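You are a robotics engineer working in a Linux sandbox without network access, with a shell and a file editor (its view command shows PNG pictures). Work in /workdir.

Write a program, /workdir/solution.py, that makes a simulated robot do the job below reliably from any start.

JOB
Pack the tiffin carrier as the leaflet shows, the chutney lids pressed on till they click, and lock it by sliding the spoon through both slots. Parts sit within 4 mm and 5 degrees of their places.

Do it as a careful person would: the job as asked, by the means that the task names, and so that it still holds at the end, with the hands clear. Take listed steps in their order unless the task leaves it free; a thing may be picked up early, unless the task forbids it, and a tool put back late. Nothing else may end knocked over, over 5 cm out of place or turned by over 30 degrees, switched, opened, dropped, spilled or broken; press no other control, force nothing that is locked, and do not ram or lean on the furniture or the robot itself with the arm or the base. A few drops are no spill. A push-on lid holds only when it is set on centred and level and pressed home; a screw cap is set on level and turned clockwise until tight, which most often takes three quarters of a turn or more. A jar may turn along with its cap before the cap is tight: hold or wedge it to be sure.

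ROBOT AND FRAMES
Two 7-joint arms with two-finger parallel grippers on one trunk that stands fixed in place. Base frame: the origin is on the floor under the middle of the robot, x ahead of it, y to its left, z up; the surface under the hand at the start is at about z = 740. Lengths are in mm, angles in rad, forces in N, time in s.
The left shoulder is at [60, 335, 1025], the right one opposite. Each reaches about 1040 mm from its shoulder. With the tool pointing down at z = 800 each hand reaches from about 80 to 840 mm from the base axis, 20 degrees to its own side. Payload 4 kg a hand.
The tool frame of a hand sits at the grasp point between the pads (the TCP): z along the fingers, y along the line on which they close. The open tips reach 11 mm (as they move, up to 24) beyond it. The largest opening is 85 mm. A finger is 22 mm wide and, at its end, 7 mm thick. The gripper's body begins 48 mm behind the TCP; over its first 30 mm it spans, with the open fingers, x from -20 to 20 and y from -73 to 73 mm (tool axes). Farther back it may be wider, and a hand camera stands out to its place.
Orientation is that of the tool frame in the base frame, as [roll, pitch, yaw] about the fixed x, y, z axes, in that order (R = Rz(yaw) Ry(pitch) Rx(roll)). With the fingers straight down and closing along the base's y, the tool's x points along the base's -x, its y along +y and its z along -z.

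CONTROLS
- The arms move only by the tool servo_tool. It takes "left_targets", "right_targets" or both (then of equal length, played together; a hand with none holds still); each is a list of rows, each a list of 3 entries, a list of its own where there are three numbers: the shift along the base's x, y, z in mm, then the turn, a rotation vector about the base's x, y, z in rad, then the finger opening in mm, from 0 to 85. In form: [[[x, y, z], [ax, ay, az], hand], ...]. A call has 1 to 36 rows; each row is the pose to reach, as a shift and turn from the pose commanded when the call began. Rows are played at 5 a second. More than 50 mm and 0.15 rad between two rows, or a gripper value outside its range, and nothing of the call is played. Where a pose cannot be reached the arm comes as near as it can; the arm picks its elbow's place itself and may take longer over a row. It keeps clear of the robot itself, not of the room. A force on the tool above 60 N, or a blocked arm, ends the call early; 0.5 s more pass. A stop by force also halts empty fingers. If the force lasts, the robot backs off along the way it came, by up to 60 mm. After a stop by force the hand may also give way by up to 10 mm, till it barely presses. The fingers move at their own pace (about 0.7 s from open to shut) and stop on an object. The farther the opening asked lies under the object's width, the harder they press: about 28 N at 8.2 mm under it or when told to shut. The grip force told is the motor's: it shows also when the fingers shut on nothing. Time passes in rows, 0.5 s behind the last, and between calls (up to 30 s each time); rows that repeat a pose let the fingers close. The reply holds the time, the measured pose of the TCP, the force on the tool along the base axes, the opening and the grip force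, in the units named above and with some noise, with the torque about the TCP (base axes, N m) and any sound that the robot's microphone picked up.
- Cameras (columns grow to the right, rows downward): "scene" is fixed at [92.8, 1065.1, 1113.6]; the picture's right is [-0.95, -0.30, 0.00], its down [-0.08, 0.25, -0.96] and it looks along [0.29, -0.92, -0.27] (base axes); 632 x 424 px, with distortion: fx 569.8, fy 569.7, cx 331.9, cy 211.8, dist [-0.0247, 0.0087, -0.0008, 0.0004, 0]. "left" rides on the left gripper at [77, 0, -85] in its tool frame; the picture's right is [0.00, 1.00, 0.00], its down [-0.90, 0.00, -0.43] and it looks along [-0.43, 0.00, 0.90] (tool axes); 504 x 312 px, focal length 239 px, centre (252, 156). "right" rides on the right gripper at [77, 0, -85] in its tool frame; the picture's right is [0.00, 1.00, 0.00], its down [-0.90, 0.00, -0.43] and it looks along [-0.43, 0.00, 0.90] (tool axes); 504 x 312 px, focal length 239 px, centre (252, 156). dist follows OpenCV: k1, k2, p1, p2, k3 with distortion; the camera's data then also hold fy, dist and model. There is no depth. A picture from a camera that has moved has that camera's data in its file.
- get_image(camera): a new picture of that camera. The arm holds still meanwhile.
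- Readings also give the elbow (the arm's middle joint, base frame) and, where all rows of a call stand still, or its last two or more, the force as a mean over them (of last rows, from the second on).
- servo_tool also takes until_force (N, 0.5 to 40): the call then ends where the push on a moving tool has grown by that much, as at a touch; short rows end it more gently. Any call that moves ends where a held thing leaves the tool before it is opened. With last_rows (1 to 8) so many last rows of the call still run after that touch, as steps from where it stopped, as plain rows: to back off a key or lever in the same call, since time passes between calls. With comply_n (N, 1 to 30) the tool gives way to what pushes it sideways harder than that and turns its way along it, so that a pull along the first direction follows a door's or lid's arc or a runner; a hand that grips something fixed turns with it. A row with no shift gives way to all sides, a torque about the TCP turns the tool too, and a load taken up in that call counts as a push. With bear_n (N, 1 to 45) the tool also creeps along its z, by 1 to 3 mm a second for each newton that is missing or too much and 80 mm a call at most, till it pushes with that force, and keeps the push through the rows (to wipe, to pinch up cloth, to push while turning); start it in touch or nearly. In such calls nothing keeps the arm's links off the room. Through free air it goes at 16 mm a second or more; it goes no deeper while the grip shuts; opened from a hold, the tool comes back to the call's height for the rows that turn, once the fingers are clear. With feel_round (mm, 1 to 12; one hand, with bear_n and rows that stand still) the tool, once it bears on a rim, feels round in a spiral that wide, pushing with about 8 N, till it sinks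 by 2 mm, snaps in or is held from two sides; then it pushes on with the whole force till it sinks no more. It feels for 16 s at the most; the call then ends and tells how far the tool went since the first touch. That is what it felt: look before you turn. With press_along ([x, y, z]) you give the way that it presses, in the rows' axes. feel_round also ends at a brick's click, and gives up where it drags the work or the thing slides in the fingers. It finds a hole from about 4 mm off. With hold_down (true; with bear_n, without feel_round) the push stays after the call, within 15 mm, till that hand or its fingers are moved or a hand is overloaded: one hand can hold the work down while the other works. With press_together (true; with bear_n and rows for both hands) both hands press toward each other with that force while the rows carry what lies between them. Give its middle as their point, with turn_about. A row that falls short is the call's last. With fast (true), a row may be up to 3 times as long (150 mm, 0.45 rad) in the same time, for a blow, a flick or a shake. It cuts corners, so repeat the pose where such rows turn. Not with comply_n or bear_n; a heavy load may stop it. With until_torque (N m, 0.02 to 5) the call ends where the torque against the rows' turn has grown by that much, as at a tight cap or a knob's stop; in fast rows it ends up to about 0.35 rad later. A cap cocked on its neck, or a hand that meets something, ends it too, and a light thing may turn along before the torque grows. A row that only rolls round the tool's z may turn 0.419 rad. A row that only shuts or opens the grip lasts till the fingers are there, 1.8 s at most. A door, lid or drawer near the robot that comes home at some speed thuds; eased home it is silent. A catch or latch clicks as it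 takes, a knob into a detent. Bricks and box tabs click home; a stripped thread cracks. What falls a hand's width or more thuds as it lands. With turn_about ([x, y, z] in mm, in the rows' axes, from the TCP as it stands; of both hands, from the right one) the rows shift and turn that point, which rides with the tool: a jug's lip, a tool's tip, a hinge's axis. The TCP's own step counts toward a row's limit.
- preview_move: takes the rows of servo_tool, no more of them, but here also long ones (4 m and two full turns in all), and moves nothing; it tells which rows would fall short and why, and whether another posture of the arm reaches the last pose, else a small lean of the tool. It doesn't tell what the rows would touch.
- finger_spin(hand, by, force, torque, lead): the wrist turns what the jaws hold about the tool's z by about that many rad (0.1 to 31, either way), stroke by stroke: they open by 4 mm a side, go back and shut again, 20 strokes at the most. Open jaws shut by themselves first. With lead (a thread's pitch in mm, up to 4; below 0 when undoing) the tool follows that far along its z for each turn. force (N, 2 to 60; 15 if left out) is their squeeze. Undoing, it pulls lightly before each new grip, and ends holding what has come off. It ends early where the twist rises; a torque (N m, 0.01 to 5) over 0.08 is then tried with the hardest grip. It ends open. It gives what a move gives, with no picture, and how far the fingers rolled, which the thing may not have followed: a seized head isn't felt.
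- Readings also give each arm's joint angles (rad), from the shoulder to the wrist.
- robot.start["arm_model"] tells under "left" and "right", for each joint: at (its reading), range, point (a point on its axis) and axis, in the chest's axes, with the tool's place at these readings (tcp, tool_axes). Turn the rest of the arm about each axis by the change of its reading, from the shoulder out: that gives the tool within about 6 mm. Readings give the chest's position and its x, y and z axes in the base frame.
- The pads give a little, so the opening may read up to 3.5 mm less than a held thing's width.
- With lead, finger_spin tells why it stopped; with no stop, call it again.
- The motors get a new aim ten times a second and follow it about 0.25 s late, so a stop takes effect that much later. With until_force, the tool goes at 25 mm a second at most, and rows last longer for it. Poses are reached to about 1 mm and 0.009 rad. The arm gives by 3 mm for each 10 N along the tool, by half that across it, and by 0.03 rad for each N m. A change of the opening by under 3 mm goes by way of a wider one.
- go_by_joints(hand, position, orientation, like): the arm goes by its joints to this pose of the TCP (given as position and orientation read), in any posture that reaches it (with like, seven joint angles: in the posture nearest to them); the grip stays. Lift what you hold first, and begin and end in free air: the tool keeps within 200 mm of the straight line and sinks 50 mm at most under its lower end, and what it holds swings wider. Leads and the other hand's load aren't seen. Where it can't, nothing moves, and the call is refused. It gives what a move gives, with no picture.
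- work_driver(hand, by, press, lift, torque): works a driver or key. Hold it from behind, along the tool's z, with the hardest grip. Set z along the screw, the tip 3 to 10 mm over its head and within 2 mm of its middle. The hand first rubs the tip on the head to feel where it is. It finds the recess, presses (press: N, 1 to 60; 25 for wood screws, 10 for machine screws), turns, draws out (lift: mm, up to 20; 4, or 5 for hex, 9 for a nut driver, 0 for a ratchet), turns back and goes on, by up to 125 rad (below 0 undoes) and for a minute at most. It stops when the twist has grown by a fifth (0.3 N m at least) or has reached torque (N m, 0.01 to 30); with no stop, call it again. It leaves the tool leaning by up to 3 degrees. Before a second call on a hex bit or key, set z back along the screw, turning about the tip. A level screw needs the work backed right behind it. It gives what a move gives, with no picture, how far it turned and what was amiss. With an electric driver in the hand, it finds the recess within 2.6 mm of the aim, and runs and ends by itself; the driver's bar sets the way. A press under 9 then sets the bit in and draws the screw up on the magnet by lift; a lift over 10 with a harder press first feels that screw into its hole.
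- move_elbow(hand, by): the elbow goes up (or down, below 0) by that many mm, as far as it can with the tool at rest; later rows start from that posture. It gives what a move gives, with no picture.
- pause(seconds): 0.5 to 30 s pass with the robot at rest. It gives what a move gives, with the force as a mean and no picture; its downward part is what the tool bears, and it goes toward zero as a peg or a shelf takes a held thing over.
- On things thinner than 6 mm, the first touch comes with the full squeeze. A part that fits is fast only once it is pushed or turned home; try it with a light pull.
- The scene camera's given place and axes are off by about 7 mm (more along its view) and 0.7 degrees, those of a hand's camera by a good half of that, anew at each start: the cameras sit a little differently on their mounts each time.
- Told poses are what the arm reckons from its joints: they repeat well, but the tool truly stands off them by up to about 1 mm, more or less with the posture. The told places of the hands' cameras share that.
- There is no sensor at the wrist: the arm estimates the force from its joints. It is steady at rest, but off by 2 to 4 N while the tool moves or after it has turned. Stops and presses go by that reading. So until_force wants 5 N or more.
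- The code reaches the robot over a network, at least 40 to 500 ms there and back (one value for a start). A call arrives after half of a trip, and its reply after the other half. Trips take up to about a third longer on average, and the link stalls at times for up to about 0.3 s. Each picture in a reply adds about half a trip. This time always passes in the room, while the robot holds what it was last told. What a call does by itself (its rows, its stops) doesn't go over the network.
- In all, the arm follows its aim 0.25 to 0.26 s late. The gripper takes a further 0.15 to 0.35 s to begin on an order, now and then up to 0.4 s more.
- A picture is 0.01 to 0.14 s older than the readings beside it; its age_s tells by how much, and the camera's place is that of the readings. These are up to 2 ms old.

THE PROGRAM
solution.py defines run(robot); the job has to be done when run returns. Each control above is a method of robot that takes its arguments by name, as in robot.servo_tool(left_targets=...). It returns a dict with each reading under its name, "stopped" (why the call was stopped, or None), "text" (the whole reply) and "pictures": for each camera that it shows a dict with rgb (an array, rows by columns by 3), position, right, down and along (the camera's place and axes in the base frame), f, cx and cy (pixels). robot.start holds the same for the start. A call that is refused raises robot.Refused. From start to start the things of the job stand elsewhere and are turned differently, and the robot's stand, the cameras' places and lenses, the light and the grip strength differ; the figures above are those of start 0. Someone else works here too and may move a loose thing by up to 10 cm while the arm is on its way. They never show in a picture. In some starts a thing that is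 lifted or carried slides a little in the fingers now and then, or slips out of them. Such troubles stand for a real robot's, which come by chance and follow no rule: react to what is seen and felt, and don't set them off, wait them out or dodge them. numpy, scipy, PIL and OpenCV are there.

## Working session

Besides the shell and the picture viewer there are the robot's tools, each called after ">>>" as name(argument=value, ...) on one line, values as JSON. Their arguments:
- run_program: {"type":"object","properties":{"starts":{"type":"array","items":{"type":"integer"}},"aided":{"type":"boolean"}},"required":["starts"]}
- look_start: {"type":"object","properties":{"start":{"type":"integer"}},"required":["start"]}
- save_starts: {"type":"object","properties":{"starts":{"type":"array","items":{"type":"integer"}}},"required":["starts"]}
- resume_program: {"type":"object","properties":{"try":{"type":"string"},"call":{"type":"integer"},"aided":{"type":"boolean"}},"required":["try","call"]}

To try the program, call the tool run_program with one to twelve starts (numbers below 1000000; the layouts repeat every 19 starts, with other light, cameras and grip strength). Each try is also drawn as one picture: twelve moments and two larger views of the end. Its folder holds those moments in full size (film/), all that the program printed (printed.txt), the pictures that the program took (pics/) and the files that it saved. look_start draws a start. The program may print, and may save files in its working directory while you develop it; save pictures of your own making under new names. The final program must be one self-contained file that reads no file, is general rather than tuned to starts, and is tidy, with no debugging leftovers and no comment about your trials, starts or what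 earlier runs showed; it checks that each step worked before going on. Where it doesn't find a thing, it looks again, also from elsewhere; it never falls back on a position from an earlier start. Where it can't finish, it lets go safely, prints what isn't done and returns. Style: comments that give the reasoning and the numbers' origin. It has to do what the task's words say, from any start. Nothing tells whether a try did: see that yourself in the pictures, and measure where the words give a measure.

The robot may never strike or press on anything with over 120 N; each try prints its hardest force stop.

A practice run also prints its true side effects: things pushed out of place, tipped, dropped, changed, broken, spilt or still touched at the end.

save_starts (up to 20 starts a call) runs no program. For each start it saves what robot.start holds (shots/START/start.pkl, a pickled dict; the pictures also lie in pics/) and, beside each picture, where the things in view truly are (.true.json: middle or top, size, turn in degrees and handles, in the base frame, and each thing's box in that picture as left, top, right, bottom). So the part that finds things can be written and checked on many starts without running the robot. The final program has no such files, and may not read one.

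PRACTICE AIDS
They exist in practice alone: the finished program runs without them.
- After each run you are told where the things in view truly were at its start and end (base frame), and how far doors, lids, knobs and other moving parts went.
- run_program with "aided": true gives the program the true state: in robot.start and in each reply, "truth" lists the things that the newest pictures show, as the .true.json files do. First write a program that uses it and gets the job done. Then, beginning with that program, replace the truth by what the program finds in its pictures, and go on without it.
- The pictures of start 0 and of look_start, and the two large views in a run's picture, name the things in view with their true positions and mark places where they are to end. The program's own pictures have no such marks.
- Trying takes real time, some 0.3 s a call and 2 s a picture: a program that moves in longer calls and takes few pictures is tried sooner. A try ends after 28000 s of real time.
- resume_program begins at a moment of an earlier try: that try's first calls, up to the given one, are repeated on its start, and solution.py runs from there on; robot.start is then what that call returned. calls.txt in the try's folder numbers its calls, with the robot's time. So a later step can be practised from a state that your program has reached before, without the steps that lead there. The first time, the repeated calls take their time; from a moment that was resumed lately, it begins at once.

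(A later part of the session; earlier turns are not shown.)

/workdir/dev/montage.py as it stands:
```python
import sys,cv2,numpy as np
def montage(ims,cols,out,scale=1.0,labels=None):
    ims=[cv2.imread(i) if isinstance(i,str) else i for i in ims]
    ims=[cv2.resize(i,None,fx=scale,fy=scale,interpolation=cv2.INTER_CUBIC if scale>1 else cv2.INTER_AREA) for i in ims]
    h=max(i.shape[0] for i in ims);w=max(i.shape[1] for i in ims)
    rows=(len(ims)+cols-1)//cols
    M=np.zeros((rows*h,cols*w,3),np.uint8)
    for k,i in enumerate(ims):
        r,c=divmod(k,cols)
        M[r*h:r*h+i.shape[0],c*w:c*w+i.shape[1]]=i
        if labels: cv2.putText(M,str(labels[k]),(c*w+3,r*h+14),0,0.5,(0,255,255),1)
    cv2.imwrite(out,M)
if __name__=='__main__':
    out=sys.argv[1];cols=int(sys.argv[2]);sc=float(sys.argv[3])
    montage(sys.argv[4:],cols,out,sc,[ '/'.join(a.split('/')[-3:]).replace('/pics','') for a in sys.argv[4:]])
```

```bash
cd /workdir && ls && wc -l src/* dev/*.py
```

```text
dev
pics
runs
shots
solution.py
src
start0
tmp
   86 src/a_head.py
   22 src/b_shapes.py
  151 src/c_view.py
  114 src/d_arm.py
   45 dev/ba0.py
   28 dev/ba1.py
   48 dev/ba2.py
   46 dev/base.py
   16 dev/e1.py
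   30 dev/e2.py
   44 dev/e3.py
   23 dev/e4.py
   13 dev/e5.py
   31 dev/e6.py
   40 dev/geo.py
   15 dev/hooks.py
   17 dev/m1.py
    8 dev/m2.py
    8 dev/m3.py
    9 dev/m4.py
    6 dev/m5.py
   15 dev/montage.py
   10 dev/pv.py
  825 total
```

```bash
cd /workdir && cat src/a_head.py src/b_shapes.py src/c_view.py src/d_arm.py dev/hooks.py dev/e6.py
```

```text
"""Pack the tiffin carrier as its leaflet shows and lock it with the spoon.

Lengths are in mm, angles in rad, forces in N.
"""
import itertools

import cv2
import numpy as np
from scipy.optimize import least_squares
from scipy.spatial.transform import Rotation

X, Y, Z = np.eye(3)
DEG = np.pi / 180


class Trouble(Exception):
    """A step did not go as planned; the caller looks again and retries."""


# ---------------------------------------------------------------- poses

def turn(vector):
    return Rotation.from_rotvec(vector).as_matrix()


def turn_vector(matrix):
    return Rotation.from_matrix(matrix).as_rotvec()


def unit(v):
    return v / (np.linalg.norm(v, axis=-1, keepdims=True) + 1e-12)


def heading(v):
    return np.arctan2(v[1], v[0])


def level(angle):
    """The level unit vector with this heading."""
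    return np.array([np.cos(angle), np.sin(angle), 0.0])


def wrap(angle, period=2 * np.pi):
    return (angle + period / 2) % period - period / 2


def apart(a, b):
    """Distance as seen from above."""
    return np.linalg.norm((np.asarray(a) - b)[..., :2], axis=-1)


class Pose:
    """A rigid transform. `a @ b` composes poses, `a @ points` maps points."""

    def __init__(self, p=(0, 0, 0), R=np.eye(3)):
        self.p, self.R = np.array(p, float), np.array(R, float)

    @staticmethod
    def flat(p, yaw=0.0):
        return Pose(p, turn(Z * yaw))

    def __matmul__(self, other):
        if isinstance(other, Pose):
            return Pose(self @ other.p, self.R @ other.R)
        return np.asarray(other, float) @ self.R.T + self.p

    def __add__(self, shift):
        return Pose(self.p + shift, self.R)

    def nudged(self, step):
        """Shifted by step[:3] and turned by step[3:], both in its own axes."""
        return self @ Pose(step[:3], turn(step[3:]))

    @property
    def inv(self):
        return Pose(-self.p @ self.R, self.R.T)

    @property
    def yaw(self):
        return heading(self.R[:, 0])

    @property
    def tilt(self):
        return np.arccos(min(1.0, abs(self.R[2, 2])))


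# ---------------------------------------------------------------- the hand's shape

def tip_reach(opening):
    """How far the tips stand beyond the TCP. They swing on 57 mm links: 11 mm open, 24 shut."""
    return np.sqrt(57.0 ** 2 - (opening / 2 - 6.0) ** 2) - 32.7


def finger_boxes(opening):
    """Both fingers as (low, high) corners in tool axes, measured with the other hand's camera."""
    half, tip = opening / 2, tip_reach(opening)
    boxes = [((-11, half, tip - 38), (11, half + 7.5, tip)),                # pad
             ((-8, half, tip - 38), (8, half + 13.5, tip - 6.5)),           # its backing
             ((-14, half, tip - 44), (14, half + 18, tip - 38))]            # its joint
    for share in (0.25, 0.5, 0.75, 1.0):                                    # the slanting links
        out = half + 30 + share * max(37 - half, 0)
        bottom = tip - 43 + (share - 0.25) * (-25 - tip)
        thick = 14 if share == 0.25 else 19.5
        boxes.append(((-thick, min(half, 25), -92), (thick, out, bottom)))
    boxes = np.array(boxes, float)
    return np.concatenate([boxes, np.sort(boxes * [1, -1, 1], axis=1)])


# ---------------------------------------------------------------- pictures

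# The hand camera's nominal mount (right, down, along in tool axes).
MOUNT = Pose([77, 0, -85], turn(-25.5 * DEG * Y) @ turn(90 * DEG * Z))


class View:
    """One hand camera picture, with the hand's pose and opening."""

    def __init__(self, picture, tool, opening, mount):
        self.rgb = np.asarray(picture["rgb"], np.float32)
        self.f = picture["f"]
        # The stated centre counts from the pixel's corner, arrays from its middle.
        self.centre = np.array([picture["cx"], picture["cy"]]) - 0.5
        self.tool, self.opening = tool, opening
        self.edge_maps = {}
        self.remount(mount)

    def remount(self, mount):
        self.camera = self.tool @ mount
        self.clear = np.ones(self.rgb.shape[:2], np.uint8)  # not behind a finger
        for low, high in finger_boxes(self.opening):
            corners = list(itertools.product(*zip(low - 1.2, high + 1.2)))
            hull = cv2.convexHull(self.project(self.tool @ corners).round().astype(np.int32))
            cv2.fillConvexPoly(self.clear, hull, 0)

    def project(self, points):
        local = self.camera.inv @ points
        return local[..., :2] / np.maximum(local[..., 2:], 1.0) * self.f + self.centre

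    def rays(self, pixels):
        slopes = (np.asarray(pixels, float) - self.centre) / self.f
        return np.concatenate([slopes, np.ones_like(slopes[..., :1])], -1) @ self.camera.R.T

    def on_plane(self, pixels, point, normal=Z):
        rays = self.rays(pixels)
        return self.camera.p + rays * ((point - self.camera.p) @ normal / (rays @ normal))[..., None]

    def sees(self, points):
        return sample(self.clear, self.project(points), cv2.INTER_NEAREST) > 0

    def edge_map(self, blur):
        """Edge direction as (cos, sin) of its doubled angle, so that dark-to-light and
        light-to-dark count alike: polished steel shows either. Strong edges saturate."""
        if blur not in self.edge_maps:
            smooth = cv2.GaussianBlur(self.rgb, (0, 0), 0.7)
            gx, gy = (cv2.Sobel(smooth, -1, *order, scale=1 / 8) for order in ((1, 0), (0, 1)))
            power = (gx * gx + gy * gy).mean(2) + 5.0 ** 2
            field = np.dstack([(gx * gx - gy * gy).mean(2), (2 * gx * gy).mean(2)]) / power[..., None]
            self.edge_maps[blur] = cv2.GaussianBlur(field * self.clear[..., None], (0, 0), blur)
        return self.edge_maps[blur]

    def outline(self, edges):
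        """Pixels of an edge model's points, and the normals to the edges there."""
        ends = self.project(edges)
        along = unit(ends[..., 1, :] - ends[..., 0, :])
        return ends[..., 0, :], along[..., ::-1] * [-1, 1]

    def find_edges(self, pixels, normals, reach):
        """How far along each normal the clearest edge within reach lies, and its weight."""
        steps = np.arange(-reach - 1, reach + 1.01, 0.25)
        line = pixels[:, None] + normals[:, None] * steps[:, None]
        side = normals[:, None, ::-1] * [-1, 1]
        profile = sum(sample(self.rgb, line + side * k, cv2.INTER_CUBIC) for k in (-1, 0, 1)) / 3
        contrast = np.linalg.norm(profile[:, 4:] - profile[:, :-4], axis=2)
        steps = steps[2:-2]
        before, here, after = contrast[:, :-2], contrast[:, 1:-1], contrast[:, 2:]
        peaks = here * (here >= before) * (here > after)
        best = (np.sqrt(peaks) * np.exp(-0.5 * (steps[1:-1] / reach) ** 2)).argmax(1)
        before, here, after, peak = (a[np.arange(len(best)), best] for a in (before, here, after, peaks))
        gap = steps[1:-1][best] + 0.125 * np.clip((after - before) / (2 * here - before - after + 1e-6), -1, 1)
        visible = sample(self.clear, line[:, [0, -1]], cv2.INTER_NEAREST).all(1)
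        return gap, visible * peak ** 2 / (peak ** 2 + 12.0 ** 2), visible


def sample(image, pixels, interpolation=cv2.INTER_LINEAR):
    """The image's values at any array of pixel places; 0 outside of it."""
    flat = np.clip(pixels, -999, 9999).astype(np.float32).reshape(-1, 2)
    grid = np.pad(flat, ((0, -len(flat) % 256 + 256), (0, 0))).reshape(-1, 256, 2)
    values = cv2.remap(image, grid, None, interpolation)
    return values.reshape(-1, *image.shape[2:])[:len(flat)].reshape(np.shape(pixels)[:-1] + image.shape[2:])


# An edge model is an array (n, 2, 3): points on a thing's edges, each with a
# second point 1 mm farther along that edge.

def line(a, b, spacing=2.0):
    a, b = np.array(a, float), np.array(b, float)
    count = max(2, round(np.linalg.norm(b - a) / spacing))
    points = a + (b - a) * ((np.arange(count) + 0.5) / count)[:, None]
    return np.stack([points, points + unit(b - a)], 1)


def ring(radius, z, spacing=3.0):
    angles = np.linspace(0, 2 * np.pi, max(6, round(2 * np.pi * radius / spacing)), endpoint=False)
    out = np.stack([np.cos(angles), np.sin(angles), 0 * angles], 1)
    return np.stack([out * radius, out * radius + np.cross(Z, out)], 1) + Z * z


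def mirrored(edges, *axes):
    edges = np.concatenate(edges)
    for axis in axes:
        edges = np.concatenate([edges, edges * (1 - 2 * axis)])
    return edges


def search_edges(views, model, guess, span, step, yaws=(0.0,), blur=1.5):
    """The pose, on a level grid round the guess, at which a model best covers the edges seen."""
    ticks = np.arange(-span, span + 0.01, step)
    shifts = np.array([[x, y, 0] for x in ticks for y in ticks])
    best = (-np.inf, guess)
    for yaw in yaws:
        pose = guess @ Pose.flat((0, 0, 0), yaw)
        score = 0
        for view in views:
            edges = pose @ model(pose.inv @ view.camera.p)
            nx, ny = view.outline(edges)[1].T
            seen = sample(view.edge_map(blur), view.project(edges[:, 0] + shifts[:, None]))
            score = score + (seen[..., 0] * (nx * nx - ny * ny) + seen[..., 1] * 2 * nx * ny).mean(1)
        if score.max() > best[0]:
            best = (score.max(), pose + shifts[score.argmax()])
    return best[1], best[0] / len(views)


def fit_edges(views, model, guess, slack, reaches=(5, 3, 2, 1.5)):
    """Refine a pose until the model lies on the edges seen.

    `model(eye)` gives the edges that show from a camera place in the thing's own axes.
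    `slack` tells how far the guess may be off along and about those axes.
    Returns the pose and the share of the visible model that lies on an edge.
    """
    slack, state = np.array(slack, float), np.zeros(6)
    for reach in reaches:
        pose = guess.nudged(state * slack)
        found = []
        for view in views:
            edges = model(pose.inv @ view.camera.p)
            pixels, normals = view.outline(pose @ edges)
            moved = [view.project(guess.nudged((state + 0.01 * e) * slack) @ edges[:, 0]) for e in np.eye(6)]
            slopes = ((np.array(moved) - pixels) * normals).sum(2).T / 0.01
            found.append((slopes, *view.find_edges(pixels, normals, reach)))
        slopes, gaps, weights, visible = (np.concatenate(column) for column in zip(*found))
        change = np.zeros(6)
        for scale in np.geomspace(reach, reach / 3, 5):  # Cauchy weights drop stray edges
            trust = weights / (1 + ((gaps - slopes @ change) / scale) ** 2)
            change = np.linalg.solve((slopes.T * trust) @ slopes + np.eye(6), (slopes.T * trust) @ gaps - state)
        state += change
    on_edge = (abs(gaps - slopes @ change) < 1.0) & (weights > 0.25)
    return guess.nudged(state * slack), on_edge.sum() / max(visible.sum(), 0.3 * len(gaps))


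# ---------------------------------------------------------------- arms

FINGERS_DOWN = np.diag([-1.0, 1.0, -1.0])
UPPER_ARM, FOREARM, WRIST_TO_TCP = 421.0, 314.0, 309.5  # from the arm model


def hand_pose(p, yaw, pitch=0.0, roll=0.0):
    """Fingers down, the camera looking along `yaw`. Pitch swings the tips that way,
    roll swings them along the line on which they close."""
    return Pose(p, turn(Z * yaw) @ turn(-Y * pitch) @ turn(X * roll) @ FINGERS_DOWN)


def lean_and_yaw(pose):
    """Split a tool orientation into a yaw and a lean (a level turn vector) after it."""
    fingers = pose.R[:, 2]
    lean = unit(np.cross(-Z, fingers)) * np.arccos(np.clip(-fingers[2], -1, 1))
    return lean, heading(-(turn(-lean) @ pose.R)[:, 0])


class Arm:
    def __init__(self, robot, side):
        self.robot, self.side = robot, side
        self.sign = 1 if side == "left" else -1
        self.shoulder = np.array([60.0, 335.0 * self.sign, 1025.0])
        self.mount = MOUNT
        self.grip = 85.0
        self.read(robot.start)

    def read(self, reply):
        self.reply = reply
        orientation = Rotation.from_euler("xyz", reply[self.side + "_orientation"]).as_matrix()
        self.pose = Pose(reply[self.side + "_position"], orientation)
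        self.opening = reply[self.side + "_grip_width"]
        self.force = np.array(reply[self.side + "_wrist_force"])
        self.joints = np.array(reply[self.side + "_joint angles"])

    def posture(self, pose):
        """Joint angles for a pose, with the elbow straight above the shoulder-wrist line."""
        fingers = pose.R[:, 2]
        wrist = pose.p - WRIST_TO_TCP * fingers - self.shoulder
        span, bearing = np.linalg.norm(wrist), heading(wrist)
        elbow = np.arccos(np.clip((span ** 2 - UPPER_ARM ** 2 - FOREARM ** 2) / (2 * UPPER_ARM * FOREARM), -1, 1))
        shoulder = np.arccos(wrist[2] / span) - np.arctan2(FOREARM * np.sin(elbow), UPPER_ARM + FOREARM * np.cos(elbow))
        forearm = turn(Z * bearing) @ turn(Y * (shoulder + elbow))
        local = forearm.T @ pose.R
        twist, bend = heading(local[:, 2]), np.arccos(np.clip(local[2, 2], -1, 1))
        if abs(twist) > np.pi / 2:
            twist, bend = wrap(twist + np.pi), -bend
        roll = heading((turn(-Y * bend) @ turn(-Z * twist) @ local)[:, 0])
        return np.array([-self.sign * bearing, shoulder, 0, elbow, -self.sign * twist, bend,
                         self.sign * wrap(roll + np.pi)])

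    def reaches(self, pose, margin=1.0):
        """Whether the joints stay well inside their ranges (2.53, 2.04 and 3.05 rad)."""
        q = self.posture(pose)
        return (0.3 * margin < q[3] < 2.53 - 0.07 * margin and abs(q[5]) < 2.04 - 0.12 * margin
                and abs(q[6] + q[4] * np.cos(q[5])) < 3.05 - 0.3 * margin)

    def path(self, start, goals, speed, turn_speed):
        """Poses 0.2 s apart through the goals. The wrist's roll has one dead angle, where
        the camera faces away from the shoulder, so the yaw goes round the other way."""
        def state(pose):
            lean, yaw = lean_and_yaw(pose)
            bearing = heading(pose.p - WRIST_TO_TCP * pose.R[:, 2] - self.shoulder)
            return np.r_[pose.p, lean, bearing + (yaw - bearing) % (2 * np.pi)]

        poses, a = [], state(start)
        for b in map(state, goals):
            change = b - a
            seconds = max(np.linalg.norm(change[:3]) / speed,
                          (np.linalg.norm(change[3:6]) + abs(change[6])) / turn_speed)
            count = max(1, int(np.ceil(seconds * 5)))
            for s in np.linspace(a, b, count + 1)[1:]:
                poses.append(Pose(s[:3], turn(s[3:6]) @ turn(Z * s[6]) @ FINGERS_DOWN))
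            a = b
        return poses

    def rows(self, poses):
        return [[(pose.p - self.pose.p).tolist(), turn_vector(pose.R @ self.pose.R.T).tolist(), float(self.grip)]
                for pose in poses]

    def servo(self, poses, **options):
        """Play poses as rows. Returns why the call was stopped, or None."""
        self.read(self.robot.servo_tool(**{self.side + "_targets": self.rows(poses)}, **options))
        return self.reply["stopped"]

    def move(self, *goals, grip=None, speed=220.0, turn_speed=0.66, rest=0):
        """Go through free air; anything that keeps the hand from its goal is Trouble."""
        if grip is not None:
            self.grip = grip
        poses = self.path(self.pose, goals, speed, turn_speed) + [goals[-1]] * rest
        for first in range(0, len(poses), 36):
            part = poses[first:first + 36]
            stopped = self.servo(part)
            miss = part[-1].inv @ self.pose
            if stopped or np.linalg.norm(miss.p) > 5 or np.linalg.norm(turn_vector(miss.R)) > 0.04:
                raise Trouble(f"the {self.side} hand did not get there: {stopped or 'it fell short'}")

    def unwind(self, pose):
        """Go by the joints to the plain elbow-up posture that `posture` assumes."""
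        self.read(self.robot.go_by_joints(
            hand=self.side, position=pose.p.tolist(), like=self.posture(pose).tolist(),
            orientation=Rotation.from_matrix(pose.R).as_euler("xyz").tolist()))

    def settle(self):
        self.read(self.robot.pause(seconds=0.5))

    def look(self):
        """A picture at rest: the hand still drifts by about 1 mm as a move ends."""
        self.settle()
        picture = self.robot.get_image(camera=self.side)["pictures"][self.side]
        return View(picture, self.pose, self.opening, self.mount)



# ---- development hooks (not part of the final program)
import pickle as _pk, sys as _sys, time as _time
np.set_printoptions(precision=1, suppress=True, linewidth=200)
_n=[0];_truth=[None]
def _look(self):
    self.settle()
    rep=self.robot.get_image(camera=self.side);picture=rep["pictures"][self.side]
    _truth[0]=rep.get('truth')
    who='_'.join(_sys._getframe(k).f_code.co_name for k in (2,1)).replace('<','').replace('>','')
    name=f'v{_n[0]:03d}_{self.side[0]}_{who}';_n[0]+=1
    _pk.dump(dict(picture,tp=self.pose.p,tR=self.pose.R,w=self.opening,mp=self.mount.p,mR=self.mount.R,side=self.side,truth=rep.get('truth'),q=self.joints,t=self.reply['time_s']),open(name+'.pkl','wb'))
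    v=View(picture,self.pose,self.opening,self.mount);v.name=name
    return v
Arm.look=_look
def run(robot):
    L=Arm(robot,'left');R=Arm(robot,'right')
    for A in (L,R):
        up=Pose([*A.pose.p[:2],1130],A.pose.R)
        A.servo([A.pose+(up.p-A.pose.p)*k/4 for k in range(1,5)])
    for A in (L,R):
        A.home=hand_pose([380,520*A.sign,1130],np.pi+0.5*A.sign)
        A.unwind(A.home);print(A.reply['time_s'],A.joints,A.posture(A.home))
    def chk(A): 
        print(A.side,A.reply['time_s'],A.joints,A.posture(A.pose))
    for A,p,az in ((L,[480,220,1080],-15*DEG),(R,[500,-10,1080],32*DEG)):
        for k,rel in enumerate((45,135,225,315)):
            lean=np.cross(-Z,level(az))*42*DEG
            A.move(Pose(p,turn(lean)@hand_pose(p,az+rel*DEG).R));A.look()
        chk(A)
        for x,y in (((480,130),(480,440)) if A is L else ((470,-40),(470,-300))):
            H=hand_pose([0,0,0],np.pi,-25.5*DEG);A.move(H+([x,y,1180]-H@MOUNT.p));A.look()
        chk(A)
        A.move(A.home)
    T=robot.start['truth'];sp=[t for t in T if 'spoon' in t['name']][0]['centre']
    if abs(sp[0]-501)<3 and abs(sp[1]+144)<3 and abs(T[0]['centre'][0]-383)<3:
      for A,pts in ((R,[(450,-430,180,0),(640,-300,180,0),(640,-300,90,0),(350,-390,270,0),(520,50,180,0),(260,30,180,0)]),(L,[(520,50,180,0),(520,50,90,0),(260,30,180,0),(500,200,180,0),(400,630,180,0),(620,550,180,0)])):
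        for x,y,yaw,pi in pts:
            H=hand_pose([x,y,1050],yaw*DEG,pi)
            A.move(H,H+Z*-275,grip=0)
            A.servo(A.path(A.pose,[H+Z*-292],10,1),until_force=6)
            A.servo([A.pose+Z*-1]*3)
            A.settle();c=robot.get_image(camera=A.side)['pictures'][A.side]
            print(A.side,A.pose.p,A.force,'cam-tcp',c['position']-A.pose@MOUNT.p)
            A.move(H)
        A.move(A.home)
```

```bash
cd /workdir && ls runs runs/007_start0 && cat dev/pv.py dev/geo.py dev/ba2.py && cat runs/007_start0/printed.txt | head -40
```

```text
runs:
002_start0
003_start0
004_start0
005_start0
006_start20
006_start21
006_start23
006_start25
007_start0
007_start21
007_start24
007_start25
007_start27
007_start29
007_start31
007_start35

runs/007_start0:
calls.txt
film
film.png
pics
printed.txt
solution.py
v000_l_run__look.pkl
v001_l_run__look.pkl
v002_l_run__look.pkl
v003_l_run__look.pkl
v004_l_run__look.pkl
v005_l_run__look.pkl
v006_r_run__look.pkl
v007_r_run__look.pkl
v008_r_run__look.pkl
v009_r_run__look.pkl
v010_r_run__look.pkl
v011_r_run__look.pkl
import sys,pickle,cv2
sys.path.insert(0,'/workdir/dev')
from montage import montage
out=sys.argv[1];cols=int(sys.argv[2]);sc=float(sys.argv[3])
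ims=[];lab=[]
for a in sys.argv[4:]:
    im=pickle.load(open(a,'rb'))['rgb'][...,::-1].copy() if a.endswith('pkl') else cv2.imread(a)
    if sc<0: im=im[::-1,::-1].copy()
    ims.append(im);lab.append(a.split('/')[-1][:-4])
montage(ims,cols,out,abs(sc),lab)
import numpy as np,cv2,pickle,glob
from scipy.spatial.transform import Rotation as Rot
from scipy.optimize import least_squares
np.set_printoptions(precision=2,suppress=True,linewidth=160)
class V:
    def __init__(s,path,cal=None):
        d=pickle.load(open(path,'rb')) if isinstance(path,str) else path
        s.d=d;s.rgb=d['rgb'];s.f=d['f'];s.cx=d['cx']-0.5;s.cy=d['cy']-0.5
        M=np.array([d['right'],d['down'],d['along']]).T;u,_,vt=np.linalg.svd(M);s.R0=u@vt;s.p0=np.array(d['position'])
        s.set(np.zeros(6) if cal is None else cal)
    def set(s,c):
        s.p=s.p0+s.R0@c[:3];s.R=s.R0@Rot.from_rotvec(np.array(c[3:6])/1000).as_matrix()
    def proj(s,X):
        q=(np.asarray(X)-s.p)@s.R;return q[...,:2]/q[...,2:]*s.f+[s.cx,s.cy]
    def ray(s,uv):
        uv=np.asarray(uv,float);q=np.concatenate([(uv-[s.cx,s.cy])/s.f,np.ones(uv.shape[:-1]+(1,))],-1);return q@s.R.T
    def plane(s,uv,o,n):
        r=s.ray(uv);return s.p+r*((np.asarray(o)-s.p)@n/(r@n))[...,None]
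    def onz(s,uv,z): return s.plane(uv,[0,0,z],np.array([0,0,1.]))
    def rect(s,o,a,b,ra,rb,res,interp=cv2.INTER_CUBIC):
        A,B=np.meshgrid(np.arange(ra[0],ra[1]+1e-6,res),np.arange(rb[0],rb[1]+1e-6,res))
        uv=s.proj(np.asarray(o)+A[...,None]*np.asarray(a)+B[...,None]*np.asarray(b)).astype(np.float32)
        return cv2.remap(s.rgb,uv[...,0],uv[...,1],interp)
    def grid(s,o,a,b,ra,rb,res,step=10,gain=1):
        im=s.rect(o,a,b,ra,rb,res)[...,::-1].copy()
        if gain!=1: im=(255*(im/255.)**gain).astype(np.uint8)
        ov=im.copy()
        for x in np.arange(np.ceil(ra[0]/step)*step,ra[1],step):
            u=int(round((x-ra[0])/res));cv2.line(ov,(u,0),(u,9999),(0,255,255),1)
        for y in np.arange(np.ceil(rb[0]/step)*step,rb[1],step):
            u=int(round((y-rb[0])/res));cv2.line(ov,(0,u),(9999,u),(0,255,255),1)
        im=cv2.addWeighted(im,.75,ov,.25,0)
        for x in np.arange(np.ceil(ra[0]/step)*step,ra[1],step): cv2.putText(im,'%g'%x,(int((x-ra[0])/res)+1,10),0,.35,(0,0,255))
        for y in np.arange(np.ceil(rb[0]/step)*step,rb[1],step): cv2.putText(im,'%g'%y,(0,int((y-rb[0])/res)-1),0,.35,(0,0,255))
        return im
def tri(vs,uvs):
    A=np.zeros((3,3));b=np.zeros(3)
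    for v,uv in zip(vs,uvs):
        r=v.ray(uv);r/=np.linalg.norm(r);M=np.eye(3)-np.outer(r,r);A+=M;b+=M@v.p
    return np.linalg.solve(A,b)
from geo import *
import itertools,time
MOUNT=np.array([[0,-0.9026,-0.4305],[1,0,0],[0,-0.4305,0.9026]])
def board(x):
    R=Rot.from_euler('yz',[np.pi/6+x[1]/1000,x[2]/1000]).as_matrix()
    return np.array([x[0],150,742.]),-R[:,1],R[:,2],R[:,0]
def flat(v,b,res):
    O,A,U,N=board(b)
    a,u=np.meshgrid(np.arange(-450,450,res),np.arange(0,300,res))
    X=O+a[...,None]*A+u[...,None]*U
    uv=v.proj(X).astype(np.float32)
    g=cv2.remap(v.g,uv[...,0],uv[...,1],cv2.INTER_LINEAR);ok=cv2.remap(v.free,uv[...,0],uv[...,1],cv2.INTER_NEAREST)
    g=cv2.GaussianBlur(g,(0,0),1);m=cv2.GaussianBlur(g,(0,0),12/res)
    return np.clip((g-m)/(m+10),-.5,.5),cv2.erode(ok,np.ones((5,5)))>0
for f in sorted(glob.glob('/workdir/runs/*/survey.pkl')):
  D=pickle.load(open(f,'rb'))
  for hand in('left','right'):
    t=time.time()
    vs=[V(d) for d in D['views'][2:] if d['hand']==hand]
    for v in vs:
        v.g=cv2.cvtColor(v.rgb,cv2.COLOR_RGB2GRAY).astype(np.float32);m=np.ones(v.g.shape,np.uint8);m[185:,:175]=0;m[185:,325:]=0;v.free=m
    sc=[]
    for x0 in range(450,850,5):
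        (a,ma),(b,mb)=[flat(v,[x0,0,0],3) for v in vs[:2]];m=ma&mb
        sc.append(((a*b)[m].sum()/np.sqrt((a*a)[m].sum()*(b*b)[m].sum()+100),x0))
    sc.sort(reverse=True);x0=sc[0][1]
    for k in (0,1):
      for v in vs: v.p0=np.array(v.d['position'])*(1-k)+k*(v.d['tcp']+v.d['R']@[77,0,-85])
      x=np.r_[np.zeros(6),x0,0,0];res=1.5
      for it in range(3):
        O,A,U,N=board(x[6:])
        for v in vs:v.set(x[:6])
        fl=[flat(v,x[6:],res) for v in vs];ims=[(128+250*a).astype(np.uint8) for a,m in fl]
        M=[]
        for i,j in itertools.combinations(range(len(vs)),2):
            m=cv2.erode((fl[i][1]&fl[j][1]).astype(np.uint8),np.ones((15,15)),borderValue=0)
            P=cv2.goodFeaturesToTrack(ims[i],100,0.05,10,mask=m)
            if P is None: continue
            P=P.reshape(-1,2);Q,st,er=cv2.calcOpticalFlowPyrLK(ims[i],ims[j],P,None,winSize=(17,17),maxLevel=2 if it==0 else 1)
            ok=[cv2.matchTemplate(cv2.getRectSubPix(ims[i],(17,17),p),cv2.getRectSubPix(ims[j],(17,17),q),cv2.TM_CCOEFF_NORMED)[0,0]>.93 and np.linalg.norm(p-q)<(15 if it==0 else 3) for p,q in zip(P,Q)]
            if sum(ok): M.append((i,j,*[v.proj(O+A*(p[ok,:1]*res-450)+U*p[ok,1:]*res) for v,p in((vs[i],P),(vs[j],Q))]))
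        def fun(x):
            O,A,U,N=board(x[6:])
            for v in vs:v.set(x[:6])
            r=np.concatenate([vs[i].plane(a,O,N)-vs[j].plane(b,O,N) for i,j,a,b in M])
            return np.r_[r@A,r@U,x[:6]/[3,3,3,7,7,7]]
        s=least_squares(fun,x,loss='soft_l1',f_scale=.5);x=s.x
      print(f[-20:-11],hand,k,len(s.fun),x,round(np.median(abs(s.fun)),3),np.round(sc[0],2),round(time.time()-t,1))
11.2 [-0.5  0.1  0.1  1.4 -0.   1.6  0. ] [-0.5  0.1  0.   1.4 -0.   1.6  0. ]
18.9 [-0.6  0.1 -0.   1.4  0.   1.6  0. ] [-0.5  0.1  0.   1.4  0.   1.6  0. ]
left 39.3 [-1.3 -0.4 -1.   2.1 -1.   0.7 -1.4] [ 0.3 -0.1  0.   2.1 -0.   0.4 -2.4]
left 49.0 [-1.  -0.  -0.6  1.9 -0.3  0.9  0.6] [-0.4 -0.1  0.   1.9  0.2  0.9  0.5]
right 69.7 [-0.3  0.3 -1.2  1.9  0.9  0.6  1.5] [ 0.7  0.1  0.   1.9 -0.2  0.4  2.1]
right 79.7 [-0.  -0.1 -0.1  2.   0.   0.8 -0.1] [ 0.1 -0.1  0.   2.  -0.1  0.8 -0.2]
right [ 450.6 -430.2  763.8] [0.3 0.3 1.5] cam-tcp [-0.6 -0.6  0.4]
right [ 639.8 -300.   763.9] [-0.1 -0.8  2.4] cam-tcp [-0.6 -0.7  0.1]
right [ 640.4 -300.1  763.7] [ 0.3 -1.7  2.1] cam-tcp [-0.3 -0.5  0.4]
right [ 350.3 -389.9  763.7] [0.6 0.4 2.4] cam-tcp [-0.2 -0.7  0.7]
right [520.   49.4 763.9] [-1.4 -0.6  3. ] cam-tcp [-0.6 -0.7  0.1]
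right [260.6  30.7 763.8] [-1.5 -0.5  3.4] cam-tcp [-0.7 -0.5  0.2]
left [520.6  50.5 764. ] [-0.4 -1.3  2.6] cam-tcp [ 1.2  0.7 -0.2]
left [520.1  49.8 764.3] [-0.4  1.1  3.1] cam-tcp [ 1.7  0.8 -0.4]
left [260.3  30.4 764.1] [-0.6  0.5  3.3] cam-tcp [ 1.4  0.8 -0.2]
left [500.8 199.9 764.2] [-1.4 -0.5  3.3] cam-tcp [ 1.4  1.2 -0.6]
left [399.9 630.4 764.2] [-1.9 -0.1  3.1] cam-tcp [ 1.4  1.  -0.4]
left [620.2 550.3 764.2] [0.  1.3 3.5] cam-tcp [ 1.4  0.8 -0.3]
```

```bash
cd /workdir && python dev/pv.py tmp/a.png 3 1 runs/007_start24/v*.pkl && python -c "
import pickle
d=pickle.load(open('runs/007_start24/v004_l_module_run.pkl','rb')) if False else None
import glob
f=sorted(glob.glob('runs/007_start24/v*.pkl'));print(f)
d=pickle.load(open(f[10],'rb'));print(d.keys())
for t in d['truth']: print(t)
"
```

```text
['runs/007_start24/v000_l_run__look.pkl', 'runs/007_start24/v001_l_run__look.pkl', 'runs/007_start24/v002_l_run__look.pkl', 'runs/007_start24/v003_l_run__look.pkl', 'runs/007_start24/v004_l_run__look.pkl', 'runs/007_start24/v005_l_run__look.pkl', 'runs/007_start24/v006_r_run__look.pkl', 'runs/007_start24/v007_r_run__look.pkl', 'runs/007_start24/v008_r_run__look.pkl', 'runs/007_start24/v009_r_run__look.pkl', 'runs/007_start24/v010_r_run__look.pkl', 'runs/007_start24/v011_r_run__look.pkl']
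dict_keys(['position', 'right', 'down', 'along', 'f', 'cx', 'cy', 'age_s', 'rgb', 'tp', 'tR', 'w', 'mp', 'mR', 'side', 'truth', 'q', 't'])
{'name': 'tiffin frame', 'centre': [573.0, 219.0, 845.0], 'size': [145.0, 145.0, 210.0], 'yaw': -94.0, 'tilt': 0, 'foot_top_z': [740.0, 950.0]}
{'name': 'red-banded tin', 'centre': [574.0, 420.0, 772.0], 'size': [160.0, 136.0, 56.0], 'yaw': -90.0, 'tilt': 0, 'foot_top_z': [744.0, 800.0]}
{'name': 'yellow-banded tin', 'centre': [424.0, 590.0, 772.0], 'size': [160.0, 136.0, 56.0], 'yaw': -90.0, 'tilt': 0, 'foot_top_z': [744.0, 800.0]}
{'name': 'green-banded tin', 'centre': [424.0, 420.0, 772.0], 'size': [160.0, 136.0, 56.0], 'yaw': -90.0, 'tilt': 0, 'foot_top_z': [744.0, 800.0]}
{'name': 'fried pakoda', 'centre': [402.0, 211.0, 752.0], 'size': [34.0, 30.0, 24.0], 'yaw': -150.0, 'tilt': 0, 'foot_top_z': [740.0, 764.0]}
{'name': 'fried pakoda', 'centre': [471.0, -241.0, 752.0], 'size': [34.0, 30.0, 24.0], 'yaw': 123.0, 'tilt': 0, 'foot_top_z': [740.0, 764.0]}
{'name': 'fried pakoda', 'centre': [383.0, 65.0, 756.0], 'size': [34.0, 30.0, 24.0], 'yaw': -16.0, 'tilt': 0, 'foot_top_z': [744.0, 768.0]}
{'name': 'fried pakoda', 'centre': [476.0, -87.0, 756.0], 'size': [34.0, 30.0, 24.0], 'yaw': 6.0, 'tilt': 0, 'foot_top_z': [744.0, 768.0]}
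{'name': 'fried pakoda', 'centre': [331.0, 281.0, 752.0], 'size': [34.0, 30.0, 24.0], 'yaw': 103.0, 'tilt': 0, 'foot_top_z': [740.0, 764.0]}
{'name': 'fried pakoda', 'centre': [465.0, 8.0, 756.0], 'size': [34.0, 30.0, 24.0], 'yaw': 160.0, 'tilt': 0, 'foot_top_z': [744.0, 768.0]}
{'name': 'hard-boiled egg', 'centre': [679.0, -54.0, 760.0], 'size': [55.0, 40.0, 40.0], 'yaw': -57.0, 'tilt': 20, 'foot_top_z': [732.0, 788.0]}
{'name': 'hard-boiled egg', 'centre': [361.0, -261.0, 760.0], 'size': [55.0, 40.0, 40.0], 'yaw': 45.0, 'tilt': 20, 'foot_top_z': [732.0, 788.0]}
{'name': 'mint chutney pot', 'centre': [525.0, 78.0, 760.0], 'size': [46.0, 46.0, 32.0], 'yaw': 146.0, 'tilt': 0, 'foot_top_z': [744.0, 776.0]}
{'name': 'tomato chutney pot', 'centre': [542.0, -239.0, 756.0], 'size': [46.0, 46.0, 32.0], 'yaw': -2.0, 'tilt': 0, 'foot_top_z': [740.0, 772.0]}
{'name': 'tiffin lid', 'centre': [574.0, 590.0, 755.0], 'size': [160.0, 136.0, 22.0], 'yaw': -90.0, 'tilt': 0, 'foot_top_z': [744.0, 766.0]}
{'name': 'locking spoon', 'centre': [601.0, -44.0, 757.0], 'size': [225.0, 32.0, 8.0], 'yaw': -90.0, 'tilt': 0, 'foot_top_z': [753.0, 761.0]}
```

View /workdir/tmp/a.png

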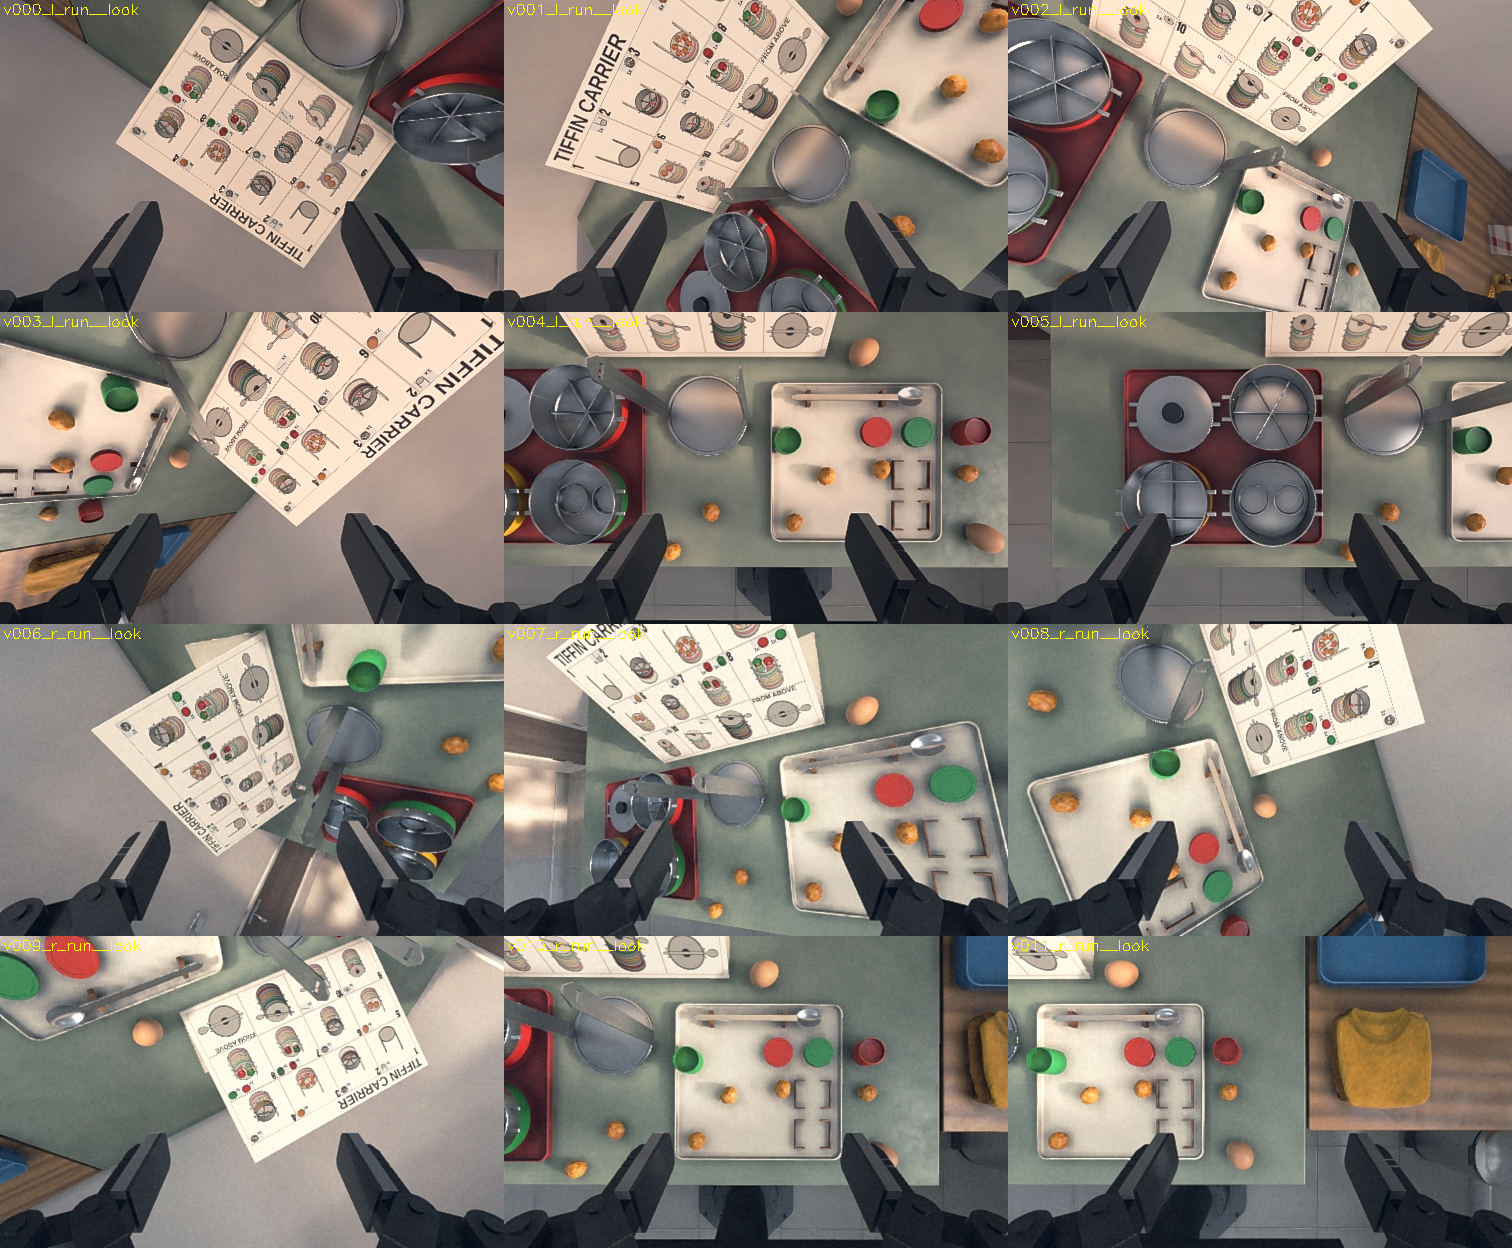

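```bash
cd /workdir && python dev/pv.py tmp/a.png 4 0.9 $(for s in 0 21 25 27 29 31 35; do ls runs/007_start$s/v005* ; ls runs/007_start$s/v004* runs/007_start$s/v010* runs/007_start$s/v011*; done)
```

```text
(no output)
```

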